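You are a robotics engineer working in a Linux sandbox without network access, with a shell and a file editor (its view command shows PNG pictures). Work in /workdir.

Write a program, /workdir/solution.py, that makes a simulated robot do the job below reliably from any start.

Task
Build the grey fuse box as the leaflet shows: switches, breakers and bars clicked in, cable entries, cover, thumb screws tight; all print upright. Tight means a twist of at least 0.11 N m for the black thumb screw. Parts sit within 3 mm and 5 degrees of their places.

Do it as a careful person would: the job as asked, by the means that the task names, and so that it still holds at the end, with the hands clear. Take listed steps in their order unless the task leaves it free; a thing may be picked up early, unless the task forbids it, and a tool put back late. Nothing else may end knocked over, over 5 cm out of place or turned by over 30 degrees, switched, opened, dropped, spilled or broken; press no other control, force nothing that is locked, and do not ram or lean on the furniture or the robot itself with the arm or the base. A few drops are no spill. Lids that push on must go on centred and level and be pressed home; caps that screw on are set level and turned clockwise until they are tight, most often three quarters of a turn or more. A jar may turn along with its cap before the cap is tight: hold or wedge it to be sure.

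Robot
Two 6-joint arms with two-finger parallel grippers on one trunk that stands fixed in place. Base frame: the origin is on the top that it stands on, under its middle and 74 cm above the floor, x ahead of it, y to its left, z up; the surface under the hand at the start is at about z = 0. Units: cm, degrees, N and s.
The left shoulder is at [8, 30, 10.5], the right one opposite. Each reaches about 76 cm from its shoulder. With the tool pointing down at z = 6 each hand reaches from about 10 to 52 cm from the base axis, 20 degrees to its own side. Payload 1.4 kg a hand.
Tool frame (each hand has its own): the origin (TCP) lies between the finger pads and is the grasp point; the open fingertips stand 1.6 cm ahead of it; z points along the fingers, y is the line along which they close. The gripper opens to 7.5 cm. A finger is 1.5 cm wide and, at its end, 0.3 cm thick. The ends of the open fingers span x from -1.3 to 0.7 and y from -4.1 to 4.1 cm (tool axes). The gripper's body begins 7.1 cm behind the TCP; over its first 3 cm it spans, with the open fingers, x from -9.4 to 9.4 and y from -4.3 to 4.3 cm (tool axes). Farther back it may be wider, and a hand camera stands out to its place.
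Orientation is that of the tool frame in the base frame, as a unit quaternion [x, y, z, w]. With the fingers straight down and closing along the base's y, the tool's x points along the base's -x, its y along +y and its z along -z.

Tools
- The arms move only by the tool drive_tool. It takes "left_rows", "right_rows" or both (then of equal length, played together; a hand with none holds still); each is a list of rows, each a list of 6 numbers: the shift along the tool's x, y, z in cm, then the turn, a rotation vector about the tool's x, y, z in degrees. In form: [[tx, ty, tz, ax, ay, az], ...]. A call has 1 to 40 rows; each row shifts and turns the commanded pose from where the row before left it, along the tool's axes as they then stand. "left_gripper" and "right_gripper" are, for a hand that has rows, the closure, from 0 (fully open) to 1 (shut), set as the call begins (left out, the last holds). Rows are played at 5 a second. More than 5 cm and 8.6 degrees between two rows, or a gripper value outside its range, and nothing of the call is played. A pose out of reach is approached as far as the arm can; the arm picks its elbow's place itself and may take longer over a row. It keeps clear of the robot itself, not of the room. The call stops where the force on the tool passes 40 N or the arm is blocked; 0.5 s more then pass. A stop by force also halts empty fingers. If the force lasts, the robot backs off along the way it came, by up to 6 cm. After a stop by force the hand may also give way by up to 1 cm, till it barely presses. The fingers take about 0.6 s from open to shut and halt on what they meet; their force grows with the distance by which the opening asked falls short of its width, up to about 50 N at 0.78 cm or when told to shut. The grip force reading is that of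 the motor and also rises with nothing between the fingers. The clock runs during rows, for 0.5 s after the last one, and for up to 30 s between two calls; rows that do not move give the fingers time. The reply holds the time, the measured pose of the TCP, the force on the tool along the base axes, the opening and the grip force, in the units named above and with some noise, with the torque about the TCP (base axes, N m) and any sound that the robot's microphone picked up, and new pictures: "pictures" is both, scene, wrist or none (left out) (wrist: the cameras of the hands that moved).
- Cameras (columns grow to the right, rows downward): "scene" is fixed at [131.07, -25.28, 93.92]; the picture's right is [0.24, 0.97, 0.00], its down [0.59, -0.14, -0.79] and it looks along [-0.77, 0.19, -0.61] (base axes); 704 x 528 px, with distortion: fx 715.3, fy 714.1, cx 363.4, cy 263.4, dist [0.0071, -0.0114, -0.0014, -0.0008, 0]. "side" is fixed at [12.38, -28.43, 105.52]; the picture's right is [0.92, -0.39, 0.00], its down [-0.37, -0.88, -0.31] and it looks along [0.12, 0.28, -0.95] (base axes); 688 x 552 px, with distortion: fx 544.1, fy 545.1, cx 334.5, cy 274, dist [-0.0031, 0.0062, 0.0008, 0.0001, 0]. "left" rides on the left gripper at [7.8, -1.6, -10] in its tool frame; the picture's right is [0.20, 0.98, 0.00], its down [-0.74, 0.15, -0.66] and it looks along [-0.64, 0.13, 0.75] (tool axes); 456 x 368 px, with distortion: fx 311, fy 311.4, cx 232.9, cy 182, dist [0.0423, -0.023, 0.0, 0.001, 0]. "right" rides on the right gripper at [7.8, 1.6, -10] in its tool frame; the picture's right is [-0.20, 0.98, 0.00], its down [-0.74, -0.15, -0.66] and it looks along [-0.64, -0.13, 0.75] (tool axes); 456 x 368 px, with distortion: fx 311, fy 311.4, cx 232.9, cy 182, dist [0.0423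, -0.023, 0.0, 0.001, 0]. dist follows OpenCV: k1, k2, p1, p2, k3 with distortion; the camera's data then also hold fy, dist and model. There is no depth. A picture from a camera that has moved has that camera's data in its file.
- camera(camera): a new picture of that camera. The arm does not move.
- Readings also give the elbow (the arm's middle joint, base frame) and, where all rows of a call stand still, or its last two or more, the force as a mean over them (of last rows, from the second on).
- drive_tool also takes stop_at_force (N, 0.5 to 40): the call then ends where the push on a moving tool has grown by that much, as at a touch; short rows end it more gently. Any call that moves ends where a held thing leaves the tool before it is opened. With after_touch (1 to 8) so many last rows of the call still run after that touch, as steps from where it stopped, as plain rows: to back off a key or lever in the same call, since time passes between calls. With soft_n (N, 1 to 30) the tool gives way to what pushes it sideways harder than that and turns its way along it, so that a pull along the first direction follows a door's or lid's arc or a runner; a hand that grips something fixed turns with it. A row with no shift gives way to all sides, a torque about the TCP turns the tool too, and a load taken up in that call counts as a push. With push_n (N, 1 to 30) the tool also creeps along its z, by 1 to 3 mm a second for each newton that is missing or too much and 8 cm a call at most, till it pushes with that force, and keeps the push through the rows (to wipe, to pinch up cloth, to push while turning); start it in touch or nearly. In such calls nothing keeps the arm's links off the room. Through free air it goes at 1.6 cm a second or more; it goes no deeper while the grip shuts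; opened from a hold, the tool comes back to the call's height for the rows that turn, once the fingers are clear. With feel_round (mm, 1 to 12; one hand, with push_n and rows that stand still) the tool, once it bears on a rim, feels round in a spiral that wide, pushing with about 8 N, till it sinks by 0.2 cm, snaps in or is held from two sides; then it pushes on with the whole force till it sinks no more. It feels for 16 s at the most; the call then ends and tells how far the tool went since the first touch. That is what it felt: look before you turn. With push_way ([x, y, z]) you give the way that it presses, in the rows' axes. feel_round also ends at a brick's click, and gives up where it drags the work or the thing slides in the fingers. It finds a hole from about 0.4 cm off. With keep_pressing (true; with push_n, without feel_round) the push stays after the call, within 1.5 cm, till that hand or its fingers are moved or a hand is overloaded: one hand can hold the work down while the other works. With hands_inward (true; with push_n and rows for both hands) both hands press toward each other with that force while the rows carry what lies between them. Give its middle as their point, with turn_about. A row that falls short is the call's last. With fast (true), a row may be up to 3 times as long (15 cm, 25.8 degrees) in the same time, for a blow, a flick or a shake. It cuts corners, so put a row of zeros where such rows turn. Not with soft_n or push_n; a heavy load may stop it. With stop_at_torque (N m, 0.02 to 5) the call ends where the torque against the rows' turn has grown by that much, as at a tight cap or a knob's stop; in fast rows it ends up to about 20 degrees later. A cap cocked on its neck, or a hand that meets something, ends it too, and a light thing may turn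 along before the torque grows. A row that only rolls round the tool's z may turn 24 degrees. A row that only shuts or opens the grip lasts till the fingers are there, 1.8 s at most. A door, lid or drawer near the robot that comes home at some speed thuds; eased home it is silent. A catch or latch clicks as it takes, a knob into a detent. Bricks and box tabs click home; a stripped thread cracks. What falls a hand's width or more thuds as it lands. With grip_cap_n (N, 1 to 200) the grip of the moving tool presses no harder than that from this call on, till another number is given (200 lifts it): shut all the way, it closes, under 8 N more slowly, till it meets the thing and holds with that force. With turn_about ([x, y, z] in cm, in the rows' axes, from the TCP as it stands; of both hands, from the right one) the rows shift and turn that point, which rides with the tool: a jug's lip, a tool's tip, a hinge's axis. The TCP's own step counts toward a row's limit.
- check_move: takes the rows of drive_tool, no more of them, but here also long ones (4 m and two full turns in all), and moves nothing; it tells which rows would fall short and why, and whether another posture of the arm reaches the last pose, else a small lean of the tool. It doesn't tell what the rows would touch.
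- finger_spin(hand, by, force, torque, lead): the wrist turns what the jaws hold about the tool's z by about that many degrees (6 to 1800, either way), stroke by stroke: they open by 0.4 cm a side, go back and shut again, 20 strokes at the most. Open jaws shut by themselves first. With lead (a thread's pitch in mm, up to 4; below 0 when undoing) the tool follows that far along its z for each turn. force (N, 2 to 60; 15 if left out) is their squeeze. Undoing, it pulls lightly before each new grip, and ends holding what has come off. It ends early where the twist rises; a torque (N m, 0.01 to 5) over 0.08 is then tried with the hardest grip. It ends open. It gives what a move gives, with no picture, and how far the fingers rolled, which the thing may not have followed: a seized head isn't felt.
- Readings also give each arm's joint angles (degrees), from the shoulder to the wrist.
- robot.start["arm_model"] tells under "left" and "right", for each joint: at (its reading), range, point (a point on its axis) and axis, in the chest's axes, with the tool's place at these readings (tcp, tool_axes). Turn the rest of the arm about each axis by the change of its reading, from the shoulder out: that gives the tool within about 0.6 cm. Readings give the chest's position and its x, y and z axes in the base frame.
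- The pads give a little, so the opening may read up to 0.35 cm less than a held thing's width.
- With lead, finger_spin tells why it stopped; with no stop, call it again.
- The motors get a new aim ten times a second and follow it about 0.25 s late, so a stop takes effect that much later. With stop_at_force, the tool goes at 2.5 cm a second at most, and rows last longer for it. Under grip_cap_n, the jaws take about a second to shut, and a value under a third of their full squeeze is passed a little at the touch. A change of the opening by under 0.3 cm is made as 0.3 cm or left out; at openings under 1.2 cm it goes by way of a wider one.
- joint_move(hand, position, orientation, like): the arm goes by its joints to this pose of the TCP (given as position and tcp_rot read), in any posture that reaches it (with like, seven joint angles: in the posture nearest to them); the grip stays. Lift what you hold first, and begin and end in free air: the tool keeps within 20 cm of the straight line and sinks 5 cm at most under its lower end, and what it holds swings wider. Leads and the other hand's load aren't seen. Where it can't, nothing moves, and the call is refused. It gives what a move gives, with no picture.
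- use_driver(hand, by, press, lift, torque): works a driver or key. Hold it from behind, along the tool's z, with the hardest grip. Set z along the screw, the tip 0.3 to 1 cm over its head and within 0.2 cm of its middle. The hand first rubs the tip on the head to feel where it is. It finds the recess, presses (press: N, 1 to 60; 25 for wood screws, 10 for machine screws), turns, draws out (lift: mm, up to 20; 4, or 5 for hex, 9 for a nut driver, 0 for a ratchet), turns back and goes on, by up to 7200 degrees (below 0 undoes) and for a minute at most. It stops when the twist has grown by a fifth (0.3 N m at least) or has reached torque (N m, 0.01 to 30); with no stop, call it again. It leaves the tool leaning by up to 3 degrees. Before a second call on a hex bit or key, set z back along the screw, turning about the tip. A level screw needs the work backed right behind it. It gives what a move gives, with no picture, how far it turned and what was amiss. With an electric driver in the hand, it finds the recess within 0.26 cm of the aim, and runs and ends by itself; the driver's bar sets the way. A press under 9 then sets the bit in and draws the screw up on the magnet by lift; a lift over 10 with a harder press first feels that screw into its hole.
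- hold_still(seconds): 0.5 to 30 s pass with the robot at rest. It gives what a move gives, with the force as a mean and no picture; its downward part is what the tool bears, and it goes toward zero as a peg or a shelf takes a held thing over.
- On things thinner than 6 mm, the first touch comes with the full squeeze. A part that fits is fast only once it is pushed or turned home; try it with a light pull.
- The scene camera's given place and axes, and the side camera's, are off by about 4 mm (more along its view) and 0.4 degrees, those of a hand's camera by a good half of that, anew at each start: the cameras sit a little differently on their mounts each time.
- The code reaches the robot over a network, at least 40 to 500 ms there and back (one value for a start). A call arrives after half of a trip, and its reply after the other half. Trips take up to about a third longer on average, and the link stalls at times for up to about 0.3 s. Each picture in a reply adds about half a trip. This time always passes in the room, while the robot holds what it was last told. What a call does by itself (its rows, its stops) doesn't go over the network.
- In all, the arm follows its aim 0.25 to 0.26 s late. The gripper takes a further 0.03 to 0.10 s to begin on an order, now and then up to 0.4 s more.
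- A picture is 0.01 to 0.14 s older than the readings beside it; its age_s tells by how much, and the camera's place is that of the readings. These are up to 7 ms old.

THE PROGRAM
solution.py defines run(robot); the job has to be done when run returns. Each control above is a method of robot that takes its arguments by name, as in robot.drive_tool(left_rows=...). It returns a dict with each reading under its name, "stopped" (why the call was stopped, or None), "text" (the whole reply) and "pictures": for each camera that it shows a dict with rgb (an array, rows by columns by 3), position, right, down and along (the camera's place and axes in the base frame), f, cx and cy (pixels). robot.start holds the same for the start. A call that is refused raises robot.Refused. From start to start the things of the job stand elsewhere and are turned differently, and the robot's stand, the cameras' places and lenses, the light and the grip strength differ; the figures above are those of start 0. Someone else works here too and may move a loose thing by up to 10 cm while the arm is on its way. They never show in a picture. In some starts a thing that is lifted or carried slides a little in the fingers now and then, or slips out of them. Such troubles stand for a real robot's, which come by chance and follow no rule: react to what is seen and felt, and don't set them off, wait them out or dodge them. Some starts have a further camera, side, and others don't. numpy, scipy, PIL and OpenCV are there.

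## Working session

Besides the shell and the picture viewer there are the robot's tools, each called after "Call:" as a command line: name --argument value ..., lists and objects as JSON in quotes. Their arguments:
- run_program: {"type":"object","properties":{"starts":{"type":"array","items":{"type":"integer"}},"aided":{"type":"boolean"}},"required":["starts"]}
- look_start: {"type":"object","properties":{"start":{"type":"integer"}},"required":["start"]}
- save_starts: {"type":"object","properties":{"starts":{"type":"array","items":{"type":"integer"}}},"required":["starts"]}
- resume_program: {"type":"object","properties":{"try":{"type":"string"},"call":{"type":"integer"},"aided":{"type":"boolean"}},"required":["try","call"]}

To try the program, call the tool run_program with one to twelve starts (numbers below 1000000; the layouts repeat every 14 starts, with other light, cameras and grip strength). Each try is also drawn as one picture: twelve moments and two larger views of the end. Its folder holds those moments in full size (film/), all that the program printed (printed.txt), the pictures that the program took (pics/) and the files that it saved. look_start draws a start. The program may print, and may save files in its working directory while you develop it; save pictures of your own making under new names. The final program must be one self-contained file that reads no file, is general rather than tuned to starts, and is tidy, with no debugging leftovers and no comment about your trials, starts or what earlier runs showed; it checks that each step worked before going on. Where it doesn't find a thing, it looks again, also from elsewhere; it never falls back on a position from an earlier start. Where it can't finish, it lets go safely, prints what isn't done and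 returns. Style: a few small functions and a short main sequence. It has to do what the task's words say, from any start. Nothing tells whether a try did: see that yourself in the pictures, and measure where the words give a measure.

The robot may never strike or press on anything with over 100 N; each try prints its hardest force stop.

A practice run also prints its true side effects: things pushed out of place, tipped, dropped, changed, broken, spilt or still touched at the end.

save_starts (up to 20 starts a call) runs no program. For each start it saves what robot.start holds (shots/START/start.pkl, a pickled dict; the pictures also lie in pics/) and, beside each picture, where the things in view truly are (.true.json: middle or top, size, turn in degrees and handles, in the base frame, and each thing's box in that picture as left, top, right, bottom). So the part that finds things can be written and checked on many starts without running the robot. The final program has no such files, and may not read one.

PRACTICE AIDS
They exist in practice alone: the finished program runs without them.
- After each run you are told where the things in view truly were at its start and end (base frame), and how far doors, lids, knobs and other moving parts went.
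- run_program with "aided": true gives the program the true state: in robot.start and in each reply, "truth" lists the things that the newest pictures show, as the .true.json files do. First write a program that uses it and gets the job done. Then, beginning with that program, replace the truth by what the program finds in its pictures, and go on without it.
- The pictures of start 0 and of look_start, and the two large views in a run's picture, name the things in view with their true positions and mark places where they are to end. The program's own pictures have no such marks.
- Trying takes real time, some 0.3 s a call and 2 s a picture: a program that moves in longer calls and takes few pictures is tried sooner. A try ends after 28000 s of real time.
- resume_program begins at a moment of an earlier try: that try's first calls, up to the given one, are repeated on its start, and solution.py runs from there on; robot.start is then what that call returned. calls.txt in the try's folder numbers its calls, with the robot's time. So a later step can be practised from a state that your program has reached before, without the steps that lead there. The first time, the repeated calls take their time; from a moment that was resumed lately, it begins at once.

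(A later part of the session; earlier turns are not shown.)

Call:
run_program --starts '[1,2,3,4,5,7]' --aided true

```text
start 1: the program ran to its end; ended at 96 s after 32 calls; force stops 0; side effects: none; picture: runs/005_start1/film.png
truly, at the start (base frame, cm): black cable entry middle [22.5, -6.0, 2.6], turned -13.0 degrees; black cable entry middle [16.6, -5.3, 1.4], turned 131.0 degrees; white fuse box cover middle [39.5, -26.0, 3.3], turned -90.0 degrees; red main switch middle [41.5, 23.6, 5.0], turned -90.0 degrees; black trip switch middle [41.5, 16.6, 5.0], turned -90.0 degrees; blue circuit breaker middle [28.5, 15.6, 5.0], turned -90.0 degrees; blue circuit breaker middle [28.5, 25.2, 5.0], turned -90.0 degrees; blue circuit breaker middle [28.5, 30.0, 5.0], turned -90.0 degrees; yellow circuit breaker middle [28.5, 20.4, 5.0], turned -90.0 degrees; yellow circuit breaker middle [28.5, 34.8, 5.0], turned -90.0 degrees; blue neutral bar middle [49.7, 24.1, 1.9], turned -125.0 degrees; green earth bar middle [49.9, 33.3, 1.9], turned 3.0 degrees; black thumb screw middle [13.6, -12.1, 1.3], turned 14.0 degrees; black thumb screw middle [20.5, -24.2, 1.9], turned 28.0 degrees; grey fuse box middle [36.0, 0.0, 4.2], turned -90.0 degrees; fuse box kit board middle [36.0, 0.0, 1.5], turned -90.0 degrees
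truly, at the end (base frame, cm): black cable entry middle [22.5, -6.0, 2.6], turned -13.0 degrees; black cable entry middle [16.6, -5.3, 1.4], turned 131.0 degrees; white fuse box cover middle [39.5, -26.0, 3.3], turned -90.0 degrees; red main switch middle [41.5, 23.6, 5.0], turned -90.0 degrees; black trip switch middle [41.5, 16.6, 5.0], turned -90.0 degrees; blue circuit breaker middle [28.5, 15.6, 5.0], turned -90.0 degrees; blue circuit breaker middle [28.5, 25.2, 5.0], turned -90.0 degrees; blue circuit breaker middle [28.5, 30.0, 5.0], turned -90.0 degrees; yellow circuit breaker middle [28.5, 20.4, 5.0], turned -90.0 degrees; yellow circuit breaker middle [28.5, 34.8, 5.0], turned -90.0 degrees; blue neutral bar middle [49.7, 24.1, 1.9], turned -125.0 degrees; green earth bar middle [49.9, 33.3, 1.9], turned 3.0 degrees; black thumb screw middle [13.6, -12.1, 1.3], turned 14.0 degrees; black thumb screw middle [20.5, -24.2, 1.9], turned 28.0 degrees; grey fuse box middle [36.0, 0.0, 4.2], turned -90.0 degrees; fuse box kit board middle [36.0, 0.0, 1.5], turned -90.0 degrees
5.43 -10.4   11.  ] err [-0.01  0.06 -0.08] [-0.49 -0.07  0.82] q [ 53.4  12.8 100.6  85.1  81.8  24.4] t 33.4 None
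right cmd [ 12.25 -10.    11.  ] err [-0.15  0.27  0.02] [-0.1   0.23 -0.62] q [ 83.5  11.8 101.6  85.3  97.4 -21.7] t 36.4 None
right cmd [ 22.99 -24.3   11.6 ] err [ 0.12 -0.01 -0.08] [-0.19  0.08  0.48] q [  5.9   4.5 108.7  85.3  82.3  22.4] t 40.6 None
right cmd [ 21.03 -21.76  11.6 ] err [-0.04  0.09 -0.1 ] [ 0.28  0.52 -0.6 ] q [ 40.4   3.4 110.   85.6  96.5 -19.8] t 43.7 None
right cmd [ 26. -30.  18.] err [-0.09  0.2  -0.09] [-0.42  0.52  0.52] q [  0.9 -18.  106.5  77.1  90.5   0.4] t 46.5 None
skip (array([36. ,  0. ,  3.2]), 27, 70)
left cmd [30.38  0.69 16.8 ] err [-0.14  0.08  0.11] [-0.62 -0.08 -0.08] q [48.8 26.3 60.9 84.5 95.9 38.3] t 49.4 None
left cmd [31.79  3.79 16.8 ] err [-0.01 -0.1  -0.26] [0.31 0.07 0.17] q [45.6 24.  65.2 81.2 90.3  0.7] t 51.5 None
left cmd [34.72  5.52 16.8 ] err [-0.13 -0.06  0.12] [ 0.08 -0.26  0.04] q [ 42.1  25.8  61.6  84.5  84.1 -37.4] t 53.7 None
left cmd [40.63 25.94 15.56] err [ 0.16 -0.12 -0.14] [-0.04  0.13  0.1 ] q [ 10.9  20.7  72.6  84.2  85.6 -59. ] t 56.0 None
left cmd [39.9  21.68 15.56] err [-0.07 -0.11 -0.12] [-0.2   0.36 -0.29] q [ 9.7 20.5 72.9 84.3 94.  59.1] t 60.0 None
left cmd [40.93 19.96 15.3 ] err [-0.05  0.14 -0.05] [0.39 0.07 0.45] q [ 18.   21.4  71.7  82.4  81.5 -61.9] t 64.3 None
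left cmd [38.88 14.42 15.3 ] err [-0.03 -0.09  0.06] [-0.18  0.06 -0.02] q [23.4 21.5 71.4 82.5 98.6 62.3] t 68.5 None
left cmd [48.39 27.24 12.2 ] err [ 0.15 -0.02  0.26] [ 0.29 -0.27  0.15] q [  5.6  37.3  53.9  83.9  81.5 -61.6] t 72.3 None
left cmd [47.63 21.39 12.2 ] err [ 0.04 -0.05  0.04] [-0.19  0.07 -0.27] q [ 9.9 37.  54.9 83.4 98.6 61.6] t 76.4 None
left cmd [47.96 36.1  12.2 ] err [-0.    0.01 -0.38] [ 0.19  0.42 -0.07] q [ -6.4  36.8  56.2  82.6  81.4 -61.8] t 80.3 None
left cmd [48.44 30.22 12.2 ] err [ 0.13  0.02 -0.02] [-0.37 -0.1  -0.32] q [-2.2 36.9 55.1 83.1 98.5 61.5] t 84.5 None
left cmd [29.25 26.4  14.01] err [ 0.43  0.06 -0.24] [ 0.3   0.09 -0.13] q [-7.2  5.6 99.9 84.3 78.8 49.2] t 86.6 None
left cmd [28.56 25.11 14.15] err [-0.16 -0.04 -0.06] [0.08 0.3  0.34] q [12.3  5.1 96.8 83.5 90.   0.1] t 89.4 None
left cmd [28.82 23.44 14.01] err [ 0.04 -0.11 -0.03] [-0.32 -0.24  0.44] q [ 32.1   5.  100.   84.4 101.3 -49.1] t 92.2 None
left cmd [26. 30. 18.] err [0.08 0.08 0.03] [ 0.42  0.3  -0.52] q [  0.1 -17.7 106.   77.1  90.2  -0.4] t 95.4 None
real 110.83645868301392

start 2: the program ran to its end; ended at 95 s after 30 calls; force stops 0; side effects: none; picture: runs/005_start2/film.png
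truly, at the start (base frame, cm): black cable entry middle [18.5, 1.6, 1.4], turned 136.0 degrees; black cable entry middle [19.8, -28.9, 1.4], turned 60.0 degrees; white fuse box cover middle [45.0, -27.1, 3.2], turned 92.0 degrees; red main switch middle [41.5, 23.6, 5.0], turned -90.0 degrees; black trip switch middle [38.2, 17.9, 3.0], turned 118.0 degrees; blue circuit breaker middle [28.5, 15.6, 5.0], turned -90.0 degrees; blue circuit breaker middle [28.5, 25.2, 5.0], turned -90.0 degrees; blue circuit breaker middle [28.5, 30.0, 5.0], turned -90.0 degrees; yellow circuit breaker middle [28.5, 20.4, 5.0], turned -90.0 degrees; yellow circuit breaker middle [28.5, 34.8, 5.0], turned -90.0 degrees; blue neutral bar middle [51.3, 29.4, 0.7], turned 90.0 degrees; green earth bar middle [39.5, 34.6, 1.9], turned -33.0 degrees; black thumb screw middle [17.3, -15.7, 1.3], turned -33.0 degrees; black thumb screw middle [19.6, -17.3, 1.3], turned 158.0 degrees; grey fuse box middle [36.0, 0.0, 4.2], turned -90.0 degrees; fuse box kit board middle [36.0, 0.0, 1.5], turned -90.0 degrees
truly, at the end (base frame, cm): black cable entry middle [18.5, 1.6, 1.4], turned 136.0 degrees; black cable entry middle [19.8, -28.9, 1.4], turned 60.0 degrees; white fuse box cover middle [45.0, -27.1, 3.2], turned 92.0 degrees; red main switch middle [41.5, 23.6, 5.0], turned -90.0 degrees; black trip switch middle [38.2, 17.9, 3.0], turned 118.0 degrees; blue circuit breaker middle [28.5, 15.6, 5.0], turned -90.0 degrees; blue circuit breaker middle [28.5, 25.2, 5.0], turned -90.0 degrees; blue circuit breaker middle [28.5, 30.0, 5.0], turned -90.0 degrees; yellow circuit breaker middle [28.5, 20.4, 5.0], turned -90.0 degrees; yellow circuit breaker middle [28.5, 34.8, 5.0], turned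 -90.0 degrees; blue neutral bar middle [51.3, 29.4, 0.7], turned 90.0 degrees; green earth bar middle [39.5, 34.6, 1.9], turned -33.0 degrees; black thumb screw middle [17.3, -15.7, 1.3], turned -33.0 degrees; black thumb screw middle [19.6, -17.3, 1.3], turned 158.0 degrees; fuse box kit board middle [36.0, 0.0, 1.5], turned -90.0 degrees; grey fuse box middle [36.0, 0.0, 4.2], turned -90.0 degrees
  82.7  21.3] t 31.9 None
right cmd [ 21.1  -26.73  11.15] err [-0.    0.08 -0.07] [ 0.12  0.19 -0.22] q [ 24.7   0.1 114.5  84.5  96.4 -18.6] t 35.2 None
right cmd [ 19.57 -14.58  11.05] err [ 0.02 -0.17  0.02] [ 0.12 -0.31  0.07] q [ 36.7   9.3 104.2  84.4  81.7  23.6] t 37.5 None
right cmd [ 16.59 -13.27  11.05] err [-0.05 -0.01 -0.07] [-0.45  0.49 -0.29] q [ 68.6   9.1 105.   85.   97.3 -21.7] t 40.7 None
right cmd [ 22.01 -16.54  11.05] err [-0.08 -0.05 -0.08] [ 0.1  -0.19  0.78] q [ 28.7  10.3 103.3  84.5  81.7  23.5] t 44.2 None
right cmd [ 19.27 -14.79  11.05] err [-0.06 -0.04  0.02] [-0.04  0.52 -0.38] q [ 59.7   9.6 104.1  85.   97.3 -21.9] t 47.5 None
right cmd [ 26. -30.  18.] err [-0.02 -0.08  0.05] [-0.19  0.3   0.55] q [  0.  -17.9 106.1  77.2  90.1  -0.6] t 51.2 None
skip (array([36. ,  0. ,  3.2]), 27, 70)
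left cmd [30.42  0.63 16.83] err [ 0.06  0.02 -0.09] [-0.13  0.1  -0.27] q [48.7 27.4 59.6 85.1 96.  38.1] t 54.2 None
left cmd [31.78  3.71 16.83] err [-0.05 -0.09 -0.18] [0.3  0.08 0.32] q [45.7 24.1 64.8 81.5 90.3  1. ] t 56.6 None
left cmd [34.68  5.46 16.83] err [-0.06 -0.02  0.  ] [ 0.1  -0.4   0.22] q [ 42.1  25.8  61.9  84.2  84.1 -37.3] t 58.9 None
left cmd [40.61 25.88 15.58] err [ 0.13 -0.22 -0.21] [0.02 0.22 0.1 ] q [ 11.2  20.7  72.7  84.2  85.7 -58.8] t 61.4 None
left cmd [39.97 21.68 15.58] err [-0.06 -0.12 -0.01] [-0.35  0.17 -0.55] q [ 9.7 20.5 72.6 84.4 93.9 58.8] t 65.8 None
left cmd [38.04 18.46 13.85] err [0.06 0.03 0.12] [-0.26 -0.29  0.49] q [ 27.5  23.4  73.9  85.3  94.  -52.5] t 70.3 None
left cmd [37.8  17.48 13.85] err [-0.03  0.    0.  ] [ 0.39 -0.25 -0.73] q [13.9 23.9 73.5 85.6 86.4 52.5] t 74.6 None
skip ([51.3, 29.4, 0.7], 23, -60)
skip ([51.3, 29.4, 0.7], 23, 60)
left cmd [39.09 35.01 12.75] err [ 0.04 -0.13 -0.1 ] [-0.03  0.25 -0.07] q [ -0.4  22.3  78.6  82.4  94.  -52.6] t 78.3 None
left cmd [39.35 34.04 12.75] err [ 0.05  0.04 -0.07] [ 0.19 -0.05 -0.6 ] q [-14.8  22.4  78.2  82.3  86.2  52.3] t 82.7 None
left cmd [29.32 26.42 14.01] err [ 0.32  0.31 -0.15] [ 0.32 -0.13  0.15] q [-7.8  5.4 99.9 84.4 78.9 48.9] t 84.8 None
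left cmd [28.59 25.06 14.16] err [ 0.03  0.02 -0.11] [-0.05  0.19  0.46] q [12.2  5.4 96.5 83.3 89.9  0. ] t 87.9 None
left cmd [28.79 23.39 14.01] err [ 0.05 -0.01 -0.12] [-0.24 -0.18  0.61] q [ 32.    5.1 100.2  84.3 101.3 -49. ] t 91.0 None
left cmd [26. 30. 18.] err [ 0.05  0.1  -0.08] [ 0.4   0.18 -0.41] q [  0.  -18.  106.5  76.8  90.2  -0.5] t 94.4 None
real 105.61458086967468

start 3: the program ran to its end; ended at 83 s after 28 calls; force stops 0; side effects: none; picture: runs/005_start3/film.png
truly, at the start (base frame, cm): black cable entry middle [13.3, -24.9, 1.4], turned -87.0 degrees; black cable entry middle [11.6, 12.5, 1.4], turned -116.0 degrees; white fuse box cover middle [34.5, -21.0, 3.3], turned -90.0 degrees; red main switch middle [36.5, 28.6, 5.0], turned -90.0 degrees; black trip switch middle [36.5, 21.6, 5.0], turned -90.0 degrees; blue circuit breaker middle [23.5, 20.6, 5.0], turned -90.0 degrees; blue circuit breaker middle [23.5, 30.2, 5.0], turned -90.0 degrees; blue circuit breaker middle [23.5, 35.0, 5.0], turned -90.0 degrees; yellow circuit breaker middle [23.5, 25.4, 5.0], turned -90.0 degrees; yellow circuit breaker middle [23.5, 39.8, 5.0], turned -90.0 degrees; blue neutral bar middle [44.8, 36.1, 1.9], turned 54.0 degrees; green earth bar middle [34.8, 42.8, 1.9], turned 168.0 degrees; black thumb screw middle [15.3, -19.6, 1.6], turned -9.0 degrees; black thumb screw middle [13.3, 0.1, 0.9], turned -32.0 degrees; grey fuse box middle [31.0, 5.0, 4.2], turned -90.0 degrees; fuse box kit board middle [31.0, 5.0, 1.5], turned -90.0 degrees
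truly, at the end (base frame, cm): black cable entry middle [13.3, -24.9, 1.4], turned -87.0 degrees; black cable entry middle [11.6, 12.5, 1.4], turned -116.0 degrees; white fuse box cover middle [34.5, -21.0, 3.3], turned -90.0 degrees; red main switch middle [36.5, 28.6, 5.0], turned -90.0 degrees; black trip switch middle [36.5, 21.6, 5.0], turned -90.0 degrees; blue circuit breaker middle [23.5, 20.6, 5.0], turned -90.0 degrees; blue circuit breaker middle [23.5, 30.2, 5.0], turned -90.0 degrees; blue circuit breaker middle [23.5, 35.0, 5.0], turned -90.0 degrees; yellow circuit breaker middle [23.5, 25.4, 5.0], turned -90.0 degrees; yellow circuit breaker middle [23.5, 39.8, 5.0], turned -90.0 degrees; blue neutral bar middle [44.8, 36.1, 1.9], turned 54.0 degrees; green earth bar middle [34.8, 42.8, 1.9], turned 168.0 degrees; black thumb screw middle [15.3, -19.6, 1.6], turned -9.0 degrees; black thumb screw middle [13.3, 0.1, 0.9], turned -32.0 degrees; grey fuse box middle [31.0, 5.0, 4.2], turned -90.0 degrees; fuse box kit board middle [31.0, 5.0, 1.5], turned -90.0 degrees
truly, parts that move: white mailer tuck flap turns from 90 (shut) to 0 (open) degrees: -0 at the start, -0 to -0 on the way, -0 at the end
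right cmd [ 17.55 -18.52  11.31] err [-0.15 -0.11  0.03] [-0.21  0.08  0.57] q [ 31.4   0.7 113.2  84.8  82.5  21.4] t 25.2 None
right cmd [ 14.63 -17.2   11.31] err [0.03 0.16 0.04] [ 0.62 -0.08 -0.49] q [ 68.3  -0.4 114.   84.7  96.4 -18.4] t 28.4 None
skip ([13.3, 0.1, 0.9], 22, -40, 11.0)
skip ([13.3, 0.1, 0.9], 22, 40, 11.0)
right cmd [ 26. -30.  18.] err [-0.18 -0.06 -0.18] [-0.53  0.75  0.51] q [  0.2 -18.  106.6  77.2  90.4  -0.3] t 31.9 None
left cmd [24.92  1.87 16.25] err [-0.01  0.01  0.08] [-0.4   0.21 -0.24] q [ 56.   14.7  77.9  84.7 104.4  80.4] t 34.5 None
left cmd [26.56  5.52 17.24] err [-0.08  0.01 -0.07] [0.2  0.03 0.13] q [46.9 15.8 75.2 85.2 93.1 37. ] t 36.7 None
left cmd [27.66  7.97 17.24] err [ 0.   -0.03 -0.06] [0.49 0.08 0.05] q [45.6 14.8 76.4 84.1 90.3  0.6] t 38.8 None
left cmd [29.97  9.35 17.24] err [-0.09  0.05 -0.02] [ 0.21 -0.1   0.23] q [ 44.   14.8  76.4  84.8  87.4 -35.6] t 41.0 None
skip ([11.6, 12.5, 1.4], 22, -40)
skip ([11.6, 12.5, 1.4], 22, 40)
left cmd [35.78 30.01 15.74] err [ 0.07 -0.09 -0.1 ] [-0.04  0.16  0.05] q [  7.1  11.3  85.   83.8  90.  -55.5] t 43.3 None
left cmd [35.64 27.27 15.74] err [-0.01 -0.09 -0.09] [ 0.09  0.31 -0.4 ] q [-1.5 11.2 85.1 84.  90.1 55.5] t 47.5 None
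left cmd [36.11 23.13 15.74] err [-0.12  0.11  0.  ] [ 0.09 -0.07  0.51] q [ 19.5  13.2  82.5  84.2  90.  -55.4] t 52.0 None
left cmd [35.37 20.5  15.74] err [-0.08 -0.06  0.  ] [-0.06 -0.15 -0.55] q [11.3 13.3 82.3 84.2 90.  55.4] t 56.2 None
left cmd [43.81 37.33 12.64] err [-0.04 -0.18  0.06] [ 0.1  -0.05  0.14] q [ -5.2  31.3  64.1  84.5  90.1 -56.1] t 59.7 None
left cmd [44.22 34.63 12.64] err [-0.04 -0.17  0.03] [ 0.16 -0.03 -0.44] q [-12.1  31.3  64.1  84.5  90.1  56.4] t 63.9 None
left cmd [35.05 42.63 12.75] err [ 0.12 -0.18 -0.13] [-0.27  0.22  0.18] q [-13.3  21.5  81.   84.2  97.3 -48.7] t 67.6 None
left cmd [34.82 43.11 12.75] err [ 0.02 -0.12 -0.05] [ 0.17 -0.   -0.39] q [-34.2  21.   81.6  83.9  82.6  49. ] t 71.7 None
left cmd [23.9  31.53 14.01] err [0.15 0.21 0.08] [0.18 0.03 0.54] q [-25.   -6.1 110.9  85.8  79.5  44.7] t 73.6 None
left cmd [23.52 30.14 14.15] err [-0.14 -0.01 -0.02] [0.14 0.62 0.68] q [ -0.5  -6.8 108.5  83.8  90.    0.2] t 76.5 None
left cmd [24.17 28.57 14.01] err [ 0.01 -0.05  0.08] [-0.26 -0.27  0.42] q [ 24.1  -6.1 110.7  85.6 100.5 -44.5] t 79.5 None
left cmd [26. 30. 18.] err [-0.21  0.05 -0.16] [ 0.54  0.64 -0.62] q [  0.3 -18.1 106.7  77.1  90.4  -0.4] t 82.6 None
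real 93.38661074638367

start 4: the program ran to its end; ended at 82 s after 30 calls; force stops 0; side effects: none; picture: runs/005_start4/film.png
truly, at the start (base frame, cm): black cable entry middle [16.5, -11.6, 1.4], turned -12.0 degrees; black cable entry middle [19.2, -5.7, 1.4], turned 122.0 degrees; white fuse box cover middle [41.2, -25.4, 3.3], turned 85.0 degrees; red main switch middle [41.5, 23.6, 5.0], turned -90.0 degrees; black trip switch middle [39.4, 17.2, 3.0], turned -99.0 degrees; blue circuit breaker middle [28.5, 15.6, 5.0], turned -90.0 degrees; blue circuit breaker middle [28.5, 25.2, 5.0], turned -90.0 degrees; blue circuit breaker middle [28.5, 30.0, 5.0], turned -90.0 degrees; yellow circuit breaker middle [28.5, 20.4, 5.0], turned -90.0 degrees; yellow circuit breaker middle [28.5, 34.8, 5.0], turned -90.0 degrees; blue neutral bar middle [41.5, 29.6, 2.5], turned 0.0 degrees; green earth bar middle [40.4, 33.7, 1.9], turned -155.0 degrees; black thumb screw middle [20.3, -26.7, 1.6], turned 178.0 degrees; black thumb screw middle [15.1, -32.6, 0.9], turned 55.0 degrees; grey fuse box middle [36.0, 0.0, 4.2], turned -90.0 degrees; fuse box kit board middle [36.0, 0.0, 1.5], turned -90.0 degrees
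truly, at the end (base frame, cm): black cable entry middle [16.5, -11.6, 1.4], turned -12.0 degrees; black cable entry middle [19.2, -5.7, 1.4], turned 122.0 degrees; white fuse box cover middle [41.2, -25.4, 3.3], turned 85.0 degrees; red main switch middle [41.5, 23.6, 5.0], turned -90.0 degrees; black trip switch middle [39.4, 17.2, 3.0], turned -99.0 degrees; blue circuit breaker middle [28.5, 15.6, 5.0], turned -90.0 degrees; blue circuit breaker middle [28.5, 25.2, 5.0], turned -90.0 degrees; blue circuit breaker middle [28.5, 30.0, 5.0], turned -90.0 degrees; yellow circuit breaker middle [28.5, 20.4, 5.0], turned -90.0 degrees; yellow circuit breaker middle [28.5, 34.8, 5.0], turned -90.0 degrees; blue neutral bar middle [41.5, 29.6, 2.5], turned 0.0 degrees; green earth bar middle [40.4, 33.7, 1.9], turned -155.0 degrees; black thumb screw middle [20.3, -26.7, 1.6], turned 178.0 degrees; black thumb screw middle [15.1, -32.6, 0.9], turned 55.0 degrees; grey fuse box middle [36.0, 0.0, 4.2], turned -90.0 degrees; fuse box kit board middle [36.0, 0.0, 1.5], turned -90.0 degrees
 31.8] t 25.5 None
right cmd [18.39 -5.22 11.38] err [-0.01 -0.01 -0.05] [ 0.53  0.2  -0.5 ] q [ 70.8  16.5  90.7  81.2  94.7 -29.9] t 28.3 None
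right cmd [ 22.72 -27.14  11.32] err [ 0.21 -0.06 -0.18] [-0.15 -0.21  0.49] q [ -3.4   2.6 111.5  84.1  82.4  21.9] t 32.3 None
right cmd [ 21.16 -24.4   11.32] err [-0.09  0.07 -0.13] [ 0.31  0.02 -0.78] q [ 32.4   1.1 113.   84.6  96.5 -18.8] t 35.1 None
skip ([15.1, -32.6, 0.9], 22, -40, 11.0)
skip ([15.1, -32.6, 0.9], 22, 40, 11.0)
right cmd [ 26. -30.  18.] err [-0.28 -0.14 -0.14] [-0.37  0.75  0.18] q [ -0.1 -18.2 106.6  77.3  90.3  -0.4] t 37.5 None
skip (array([36. ,  0. ,  3.2]), 27, 70)
left cmd [30.36  0.64 16.77] err [-0.08 -0.11  0.17] [-0.36  0.12 -0.29] q [49.  27.4 59.2 85.5 95.9 38.3] t 40.2 None
left cmd [31.75  3.76 16.77] err [-0.16 -0.07 -0.26] [ 0.53 -0.02  0.09] q [46.  23.6 65.8 80.9 90.6  0.9] t 42.1 None
left cmd [34.67  5.52 16.77] err [-0.15 -0.05  0.1 ] [ 0.33 -0.31  0.05] q [ 42.2  25.8  61.7  84.6  84.3 -37.4] t 43.9 None
left cmd [40.59 25.93 15.54] err [-0.34 -0.01 -0.25] [-0.05  0.14  0.35] q [ 10.9  19.5  74.6  83.5  85.6 -58.9] t 45.9 None
left cmd [39.94 21.65 15.54] err [-0.14 -0.27  0.04] [-0.27 -0.3  -0.46] q [10.  20.  73.3 83.9 94.1 59.2] t 49.8 None
left cmd [39.08 18.74 13.72] err [0.04 0.08 0.09] [ 0.11 -0.4   0.46] q [ 24.8  22.5  74.6  82.7  90.3 -55.7] t 53.8 None
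left cmd [38.22 16.16 13.72] err [-0.02 -0.02 -0.03] [ 0.11  0.04 -0.49] q [17.4 22.9 74.3 82.8 90.1 55.9] t 57.6 None
left cmd [41.13 30.12 13.31] err [-0.2  -0.2   0.12] [-0.21 -0.37  0.22] q [  7.7  25.3  72.4  84.9  93.7 -52.7] t 61.1 None
left cmd [41.24 29.02 13.31] err [-0.03 -0.1  -0.06] [ 0.3   0.04 -0.38] q [-5.7 26.3 71.3 85.4 86.3 53.1] t 64.9 None
left cmd [39.97 34.17 12.71] err [-0.09 -0.04 -0.23] [-0.21  0.24  0.49] q [  0.8  23.8  76.7  82.7  93.8 -52.5] t 68.5 None
left cmd [40.21 33.09 12.71] err [-0.07 -0.06  0.11] [ 0.51 -0.03 -0.58] q [-12.6  23.9  75.8  83.2  86.5  52.8] t 72.3 None
left cmd [29.29 26.37 13.99] err [ 0.07  0.25 -0.15] [ 0.14 -0.24  0.27] q [ -7.8   4.7 100.7  84.1  78.8  49. ] t 74.0 None
left cmd [28.55 25.06 14.13] err [-0.18  0.08 -0.16] [-0.18  0.09  0.24] q [12.2  4.8 97.3 83.  89.8 -0.1] t 76.6 None
left cmd [28.78 23.44 13.99] err [-0.13 -0.04  0.  ] [-0.33 -0.23  0.35] q [ 32.3   4.5 100.5  84.4 101.3 -48.9] t 79.2 None
left cmd [26. 30. 18.] err [ 0.01 -0.06  0.  ] [ 0.63 -0.06 -0.38] q [  0.7 -18.2 106.4  76.8  90.7   0.2] t 82.2 None
real 94.6615343093872

start 5: the program ran to its end; ended at 85 s after 30 calls; force stops 0; side effects: none; picture: runs/005_start5/film.png
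truly, at the start (base frame, cm): black cable entry middle [20.1, 8.5, 0.7], turned -97.0 degrees; black cable entry middle [19.4, -30.3, 1.4], turned -55.0 degrees; white fuse box cover middle [41.5, -26.1, 3.3], turned -168.0 degrees; red main switch middle [41.5, 23.6, 5.0], turned -90.0 degrees; black trip switch middle [41.5, 16.6, 5.0], turned -90.0 degrees; blue circuit breaker middle [28.5, 15.6, 5.0], turned -90.0 degrees; blue circuit breaker middle [28.5, 25.2, 5.0], turned -90.0 degrees; blue circuit breaker middle [28.5, 30.0, 5.0], turned -90.0 degrees; yellow circuit breaker middle [28.5, 20.4, 5.0], turned -90.0 degrees; yellow circuit breaker middle [28.5, 34.8, 5.0], turned -90.0 degrees; blue neutral bar middle [48.0, 26.4, 1.9], turned 86.0 degrees; green earth bar middle [38.8, 36.5, 1.9], turned -38.0 degrees; black thumb screw middle [24.4, -24.7, 2.5], turned 125.0 degrees; black thumb screw middle [19.7, -2.8, 1.3], turned 39.0 degrees; grey fuse box middle [36.0, 0.0, 4.2], turned -90.0 degrees; fuse box kit board middle [36.0, 0.0, 1.5], turned -90.0 degrees
truly, at the end (base frame, cm): black cable entry middle [20.1, 8.5, 0.7], turned -97.0 degrees; black cable entry middle [19.4, -30.3, 1.4], turned -55.0 degrees; white fuse box cover middle [41.5, -26.1, 3.3], turned -168.0 degrees; red main switch middle [41.5, 23.6, 5.0], turned -90.0 degrees; black trip switch middle [41.5, 16.6, 5.0], turned -90.0 degrees; blue circuit breaker middle [28.5, 15.6, 5.0], turned -90.0 degrees; blue circuit breaker middle [28.5, 25.2, 5.0], turned -90.0 degrees; blue circuit breaker middle [28.5, 30.0, 5.0], turned -90.0 degrees; yellow circuit breaker middle [28.5, 20.4, 5.0], turned -90.0 degrees; yellow circuit breaker middle [28.5, 34.8, 5.0],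 turned -90.0 degrees; blue neutral bar middle [48.0, 26.4, 1.9], turned 86.0 degrees; green earth bar middle [38.8, 36.5, 1.9], turned -38.0 degrees; black thumb screw middle [24.4, -24.7, 2.5], turned 125.0 degrees; black thumb screw middle [19.7, -2.8, 1.3], turned 39.0 degrees; fuse box kit board middle [36.0, 0.0, 1.5], turned -90.0 degrees; grey fuse box middle [36.0, 0.0, 4.2], turned -90.0 degrees
0.55] q [  3.9   5.1 103.8  84.4  83.2  26.5] t 26.1 None
right cmd [ 24.69 -23.03  12.4 ] err [-0.03  0.07 -0.01] [ 0.22  0.06 -0.43] q [ 30.8   4.4 104.6  84.6  95.9 -24.1] t 29.0 None
right cmd [20.05 -1.89 11.3 ] err [ 0.22 -0.48 -0.04] [-0.07 -0.41  0.14] q [55.8 24.1 80.5 83.7 85.  32. ] t 31.2 None
right cmd [18.87 -2.3  11.3 ] err [-0.16 -0.05 -0.07] [-0.25  0.35 -0.58] q [ 72.1  23.2  82.   83.7  94.8 -30.4] t 34.1 None
right cmd [ 26. -30.  18.] err [-0.13 -0.17 -0.05] [-0.33  0.07  0.76] q [ -0.3 -18.4 106.7  76.9  90.   -1.1] t 37.7 None
skip (array([36. ,  0. ,  3.2]), 27, 70)
left cmd [30.39  0.65 16.81] err [0.16 0.02 0.22] [-0.39  0.12  0.06] q [48.6 27.5 58.8 85.6 95.9 38.2] t 40.6 None
left cmd [31.78  3.75 16.81] err [ 0.05  0.15 -0.06] [0.67 0.04 0.09] q [45.5 24.  64.8 81.7 90.4  0.4] t 42.6 None
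left cmd [34.69  5.5  16.81] err [-0.03  0.01  0.1 ] [-0.   -0.18  0.04] q [ 41.9  26.   61.2  84.7  83.9 -37.7] t 44.6 None
skip ([20.1, 8.5, 0.7], 22, -40)
skip ([20.1, 8.5, 0.7], 22, 40)
left cmd [40.61 25.92 15.57] err [ 0.41 -0.21 -0.12] [-0.18 -0.06  0.04] q [ 11.   21.2  71.9  84.3  85.5 -59. ] t 46.8 None
left cmd [39.94 21.67 15.57] err [-0.17 -0.11 -0.18] [-0.05  0.31 -0.29] q [ 9.8 20.4 73.1 84.2 94.1 59.2] t 50.8 None
left cmd [40.9  19.94 15.31] err [-0.04  0.2   0.06] [ 0.31 -0.    0.62] q [ 17.9  21.2  71.7  82.5  81.4 -61.7] t 55.0 None
left cmd [38.91 14.41 15.31] err [ 0.01  0.11 -0.07] [-0.12  0.21  0.1 ] q [23.1 21.5 71.6 82.3 98.7 62.1] t 59.0 None
left cmd [46.9  28.63 12.47] err [-0.11 -0.1   0.07] [ 0.12 -0.1   0.26] q [  5.7  34.9  58.1  84.4  85.9 -59. ] t 62.7 None
left cmd [46.62 24.33 12.47] err [ 0.05 -0.18  0.03] [-0.15  0.02 -0.28] q [ 4.6 35.8 56.8 84.9 94.2 59.3] t 66.8 None
left cmd [38.98 36.21 12.75] err [-0.06 -0.16 -0.15] [-0.13  0.25  0.11] q [ -1.   25.7  75.2  85.9  97.5 -49.2] t 70.4 None
left cmd [38.96 36.8  12.75] err [-0.11 -0.08 -0.08] [ 0.15  0.1  -0.33] q [-21.   25.5  75.2  85.7  82.5  49.5] t 74.4 None
left cmd [29.29 26.39 14.01] err [ 0.02 -0.    0.2 ] [0.11 0.26 0.12] q [-7.3  4.9 99.8 85.3 78.6 49.4] t 76.2 None
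left cmd [28.56 25.07 14.15] err [-0.21 -0.07 -0.09] [0.1  0.4  0.58] q [12.4  5.1 96.9 83.4 90.   0.6] t 79.0 None
left cmd [28.79 23.43 14.01] err [ 0.08 -0.03 -0.02] [-0.5  -0.11  0.53] q [ 31.8   5.   99.9  84.5 101.1 -49.2] t 81.7 None
left cmd [26. 30. 18.] err [-0.1  -0.05  0.09] [ 0.39  0.3  -0.3 ] q [  0.5 -18.1 106.1  77.3  90.4   0.1] t 84.9 None
real 97.93166971206665

start 7: the program ran to its end; ended at 105 s after 32 calls; force stops 0; side effects: none; picture: runs/005_start7/film.png
truly, at the start (base frame, cm): black cable entry middle [20.4, -12.2, 2.0], turned -131.0 degrees; black cable entry middle [22.3, 2.8, 2.6], turned 41.0 degrees; white fuse box cover middle [39.5, -26.0, 3.3], turned -90.0 degrees; red main switch middle [51.7, 26.0, 2.6], turned 0.0 degrees; black trip switch middle [38.3, 16.9, 3.0], turned 114.0 degrees; blue circuit breaker middle [28.5, 15.6, 5.0], turned -90.0 degrees; blue circuit breaker middle [28.5, 25.2, 5.0], turned -90.0 degrees; blue circuit breaker middle [28.5, 30.0, 5.0], turned -90.0 degrees; yellow circuit breaker middle [28.5, 20.4, 5.0], turned -90.0 degrees; yellow circuit breaker middle [28.5, 34.8, 5.0], turned -90.0 degrees; blue neutral bar middle [39.1, 29.8, 1.9], turned 168.0 degrees; green earth bar middle [47.8, 35.5, 1.9], turned -164.0 degrees; black thumb screw middle [25.0, -24.8, 2.5], turned 48.0 degrees; black thumb screw middle [21.8, -19.9, 1.5], turned -170.0 degrees; fuse box leaflet middle [62.9, -9.1, 13.3], turned -88.0 degrees; grey fuse box middle [36.0, 0.0, 4.2], turned -90.0 degrees
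truly, at the end (base frame, cm): black cable entry middle [20.4, -12.2, 2.0], turned -131.0 degrees; black cable entry middle [22.3, 2.8, 2.6], turned 41.0 degrees; white fuse box cover middle [39.5, -26.0, 3.3], turned -90.0 degrees; red main switch middle [51.7, 26.0, 2.6], turned 0.0 degrees; black trip switch middle [38.3, 16.9, 3.0], turned 114.0 degrees; blue circuit breaker middle [28.5, 15.6, 5.0], turned -90.0 degrees; blue circuit breaker middle [28.5, 25.2, 5.0], turned -90.0 degrees; blue circuit breaker middle [28.5, 30.0, 5.0], turned -90.0 degrees; yellow circuit breaker middle [28.5, 20.4, 5.0], turned -90.0 degrees; yellow circuit breaker middle [28.5, 34.8, 5.0], turned -90.0 degrees; blue neutral bar middle [39.1, 29.8, 1.9], turned 168.0 degrees; green earth bar middle [47.8, 35.5, 1.9], turned -164.0 degrees; black thumb screw middle [25.0, -24.8, 2.5], turned 48.0 degrees; black thumb screw middle [21.8, -19.9, 1.5], turned -170.0 degrees; grey fuse box middle [36.0, 0.0, 4.2], turned -90.0 degrees; fuse box kit board middle [36.0, 0.0, 1.5], turned -90.0 degrees
  12.43] err [ 0.14  0.05 -0.12] [-0.31 -0.13  0.52] q [  3.5   7.  101.9  84.4  83.3  27. ] t 38.2 None
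right cmd [ 25.35 -23.16  12.43] err [0.08 0.11 0.01] [ 0.11 -0.2  -0.56] q [ 29.8   5.6 103.1  84.7  96.3 -24.2] t 41.6 None
right cmd [ 24.27 -19.57  11.26] err [-0.06 -0.01  0.07] [-0.15 -0.14  0.68] q [ 18.4  10.5 102.3  85.4  81.9  23.9] t 44.5 None
right cmd [ 21.9  -17.41  11.26] err [-0.02  0.09 -0.06] [ 0.09 -0.29 -0.55] q [ 49.4   9.6 103.6  85.1  97.7 -21.4] t 47.9 None
right cmd [ 26. -30.  18.] err [ 0.05 -0.14  0.05] [-0.48  0.07  0.17] q [  0.  -18.  106.2  77.   90.5  -0.3] t 51.2 None
skip (array([36. ,  0. ,  3.2]), 27, 70)
left cmd [30.38  0.59 16.81] err [ 0.09 -0.07  0.03] [-0.27 -0.11 -0.16] q [48.9 27.4 59.4 85.  96.2 38.3] t 54.2 None
left cmd [31.74  3.7  16.81] err [ 0.05 -0.14 -0.21] [0.67 0.04 0.09] q [45.9 24.5 64.4 81.6 90.5  0.9] t 56.7 None
left cmd [34.63  5.48 16.81] err [-0.05 -0.06  0.03] [-0.08 -0.27  0.04] q [ 42.1  25.8  61.8  84.3  84.  -37.5] t 59.0 None
left cmd [49.8  29.83 12.57] err [-0.05  0.1   0.08] [ 0.49 -0.29  0.18] q [  0.2  37.9  52.4  82.8  76.9 -63.9] t 62.1 None
left cmd [49.34 22.44 12.57] err [0.23 0.05 0.22] [-0.22 -0.68  0.11] q [  9.8  39.1  50.1  83.7 103.5  64.1] t 66.6 None
left cmd [38.11 17.48 13.83] err [ 0.21  0.06 -0.09] [ 0.2  -0.02  0.27] q [ 28.9  25.   72.2  85.8  94.2 -52.8] t 71.4 None
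left cmd [37.15 15.87 13.74] err [-0.03 -0.11 -0.05] [ 0.43  0.15 -0.22] q [18.6 21.1 76.8 82.4 90.3 56.3] t 75.8 None
left cmd [39.18 29.45 12.74] err [-0.1  -0.25  0.13] [-0.37 -0.24  0.11] q [ 10.8  24.3  76.4  85.5  97.3 -49.1] t 79.8 None
left cmd [39.37 30.04 12.74] err [ 0.05 -0.07  0.05] [ 0.47 -0.36 -0.44] q [-9.3 24.9 75.8 85.4 82.7 49.5] t 84.1 None
left cmd [46.21 37.4  12.46] err [ 0.22 -0.11  0.07] [-0.13 -0.56  0.36] q [ -6.8  35.   57.8  84.   85.6 -58.8] t 88.4 None
left cmd [46.95 33.17 12.46] err [ 0.42 -0.05  0.17] [-0.   -1.05 -0.48] q [-7.8 35.7 56.5 84.1 94.2 59.1] t 92.8 None
left cmd [29.33 26.38 14.  ] err [-0.06  0.21  0.06] [0.37 0.04 0.28] q [ -7.6   4.7 100.2  84.9  79.   49.2] t 95.1 None
left cmd [28.56 25.02 14.15] err [-0.16 -0.01 -0.05] [-0.    0.54  0.58] q [12.4  5.2 96.7 83.6 89.9  0.3] t 98.2 None
left cmd [28.75 23.41 14.  ] err [ 0.11 -0.09  0.04] [0.06 0.02 0.46] q [ 32.2   5.3  99.6  84.9 101.4 -48.9] t 101.4 None
left cmd [26. 30. 18.] err [ 0.01 -0.02  0.1 ] [ 0.4   0.18 -0.41] q [  0.4 -18.  106.   77.2  90.4  -0.1] t 104.9 None
real 116.86872982978821
```

```bash
cd /workdir; grep -H -E "^t0|^real|skip" runs/00[5-9]*/printed.txt runs/01*/printed.txt
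```

```text
runs/005_start1/printed.txt:t0 1798835807.2979467
runs/005_start1/printed.txt:skip (array([36. ,  0. ,  3.2]), 27, -70)
runs/005_start1/printed.txt:skip (array([36. ,  0. ,  3.2]), 27, 70)
runs/005_start1/printed.txt:real 110.83645868301392
runs/005_start2/printed.txt:t0 1798835807.0712004
runs/005_start2/printed.txt:skip (array([36. ,  0. ,  3.2]), 27, -70)
runs/005_start2/printed.txt:skip (array([36. ,  0. ,  3.2]), 27, 70)
runs/005_start2/printed.txt:skip ([51.3, 29.4, 0.7], 23, -60)
runs/005_start2/printed.txt:skip ([51.3, 29.4, 0.7], 23, 60)
runs/005_start2/printed.txt:real 105.61458086967468
runs/005_start3/printed.txt:t0 1798835827.5388124
runs/005_start3/printed.txt:skip (array([31. ,  5. ,  3.2]), 27, -70)
runs/005_start3/printed.txt:skip ([34.5, -21.0, 3.3], 30, 60)
runs/005_start3/printed.txt:skip ([13.3, 0.1, 0.9], 22, -40, 11.0)
runs/005_start3/printed.txt:skip ([13.3, 0.1, 0.9], 22, 40, 11.0)
runs/005_start3/printed.txt:skip ([11.6, 12.5, 1.4], 22, -40)
runs/005_start3/printed.txt:skip ([11.6, 12.5, 1.4], 22, 40)
runs/005_start3/printed.txt:real 93.38661074638367
runs/005_start4/printed.txt:t0 1798835827.3162837
runs/005_start4/printed.txt:skip (array([36. ,  0. ,  3.2]), 27, -70)
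runs/005_start4/printed.txt:skip ([15.1, -32.6, 0.9], 22, -40, 11.0)
runs/005_start4/printed.txt:skip ([15.1, -32.6, 0.9], 22, 40, 11.0)
runs/005_start4/printed.txt:skip (array([36. ,  0. ,  3.2]), 27, 70)
runs/005_start4/printed.txt:real 94.6615343093872
runs/005_start5/printed.txt:t0 1798835807.5240161
runs/005_start5/printed.txt:skip (array([36. ,  0. ,  3.2]), 27, -70)
runs/005_start5/printed.txt:skip (array([36. ,  0. ,  3.2]), 27, 70)
runs/005_start5/printed.txt:skip ([20.1, 8.5, 0.7], 22, -40)
runs/005_start5/printed.txt:skip ([20.1, 8.5, 0.7], 22, 40)
runs/005_start5/printed.txt:real 97.93166971206665
runs/005_start7/printed.txt:t0 1798835807.093226
runs/005_start7/printed.txt:skip (array([36. ,  0. ,  3.2]), 27, -70)
runs/005_start7/printed.txt:skip (array([36. ,  0. ,  3.2]), 27, 70)
runs/005_start7/printed.txt:real 116.86872982978821grep: runs/01*/printed.txt: No such file or directory
```

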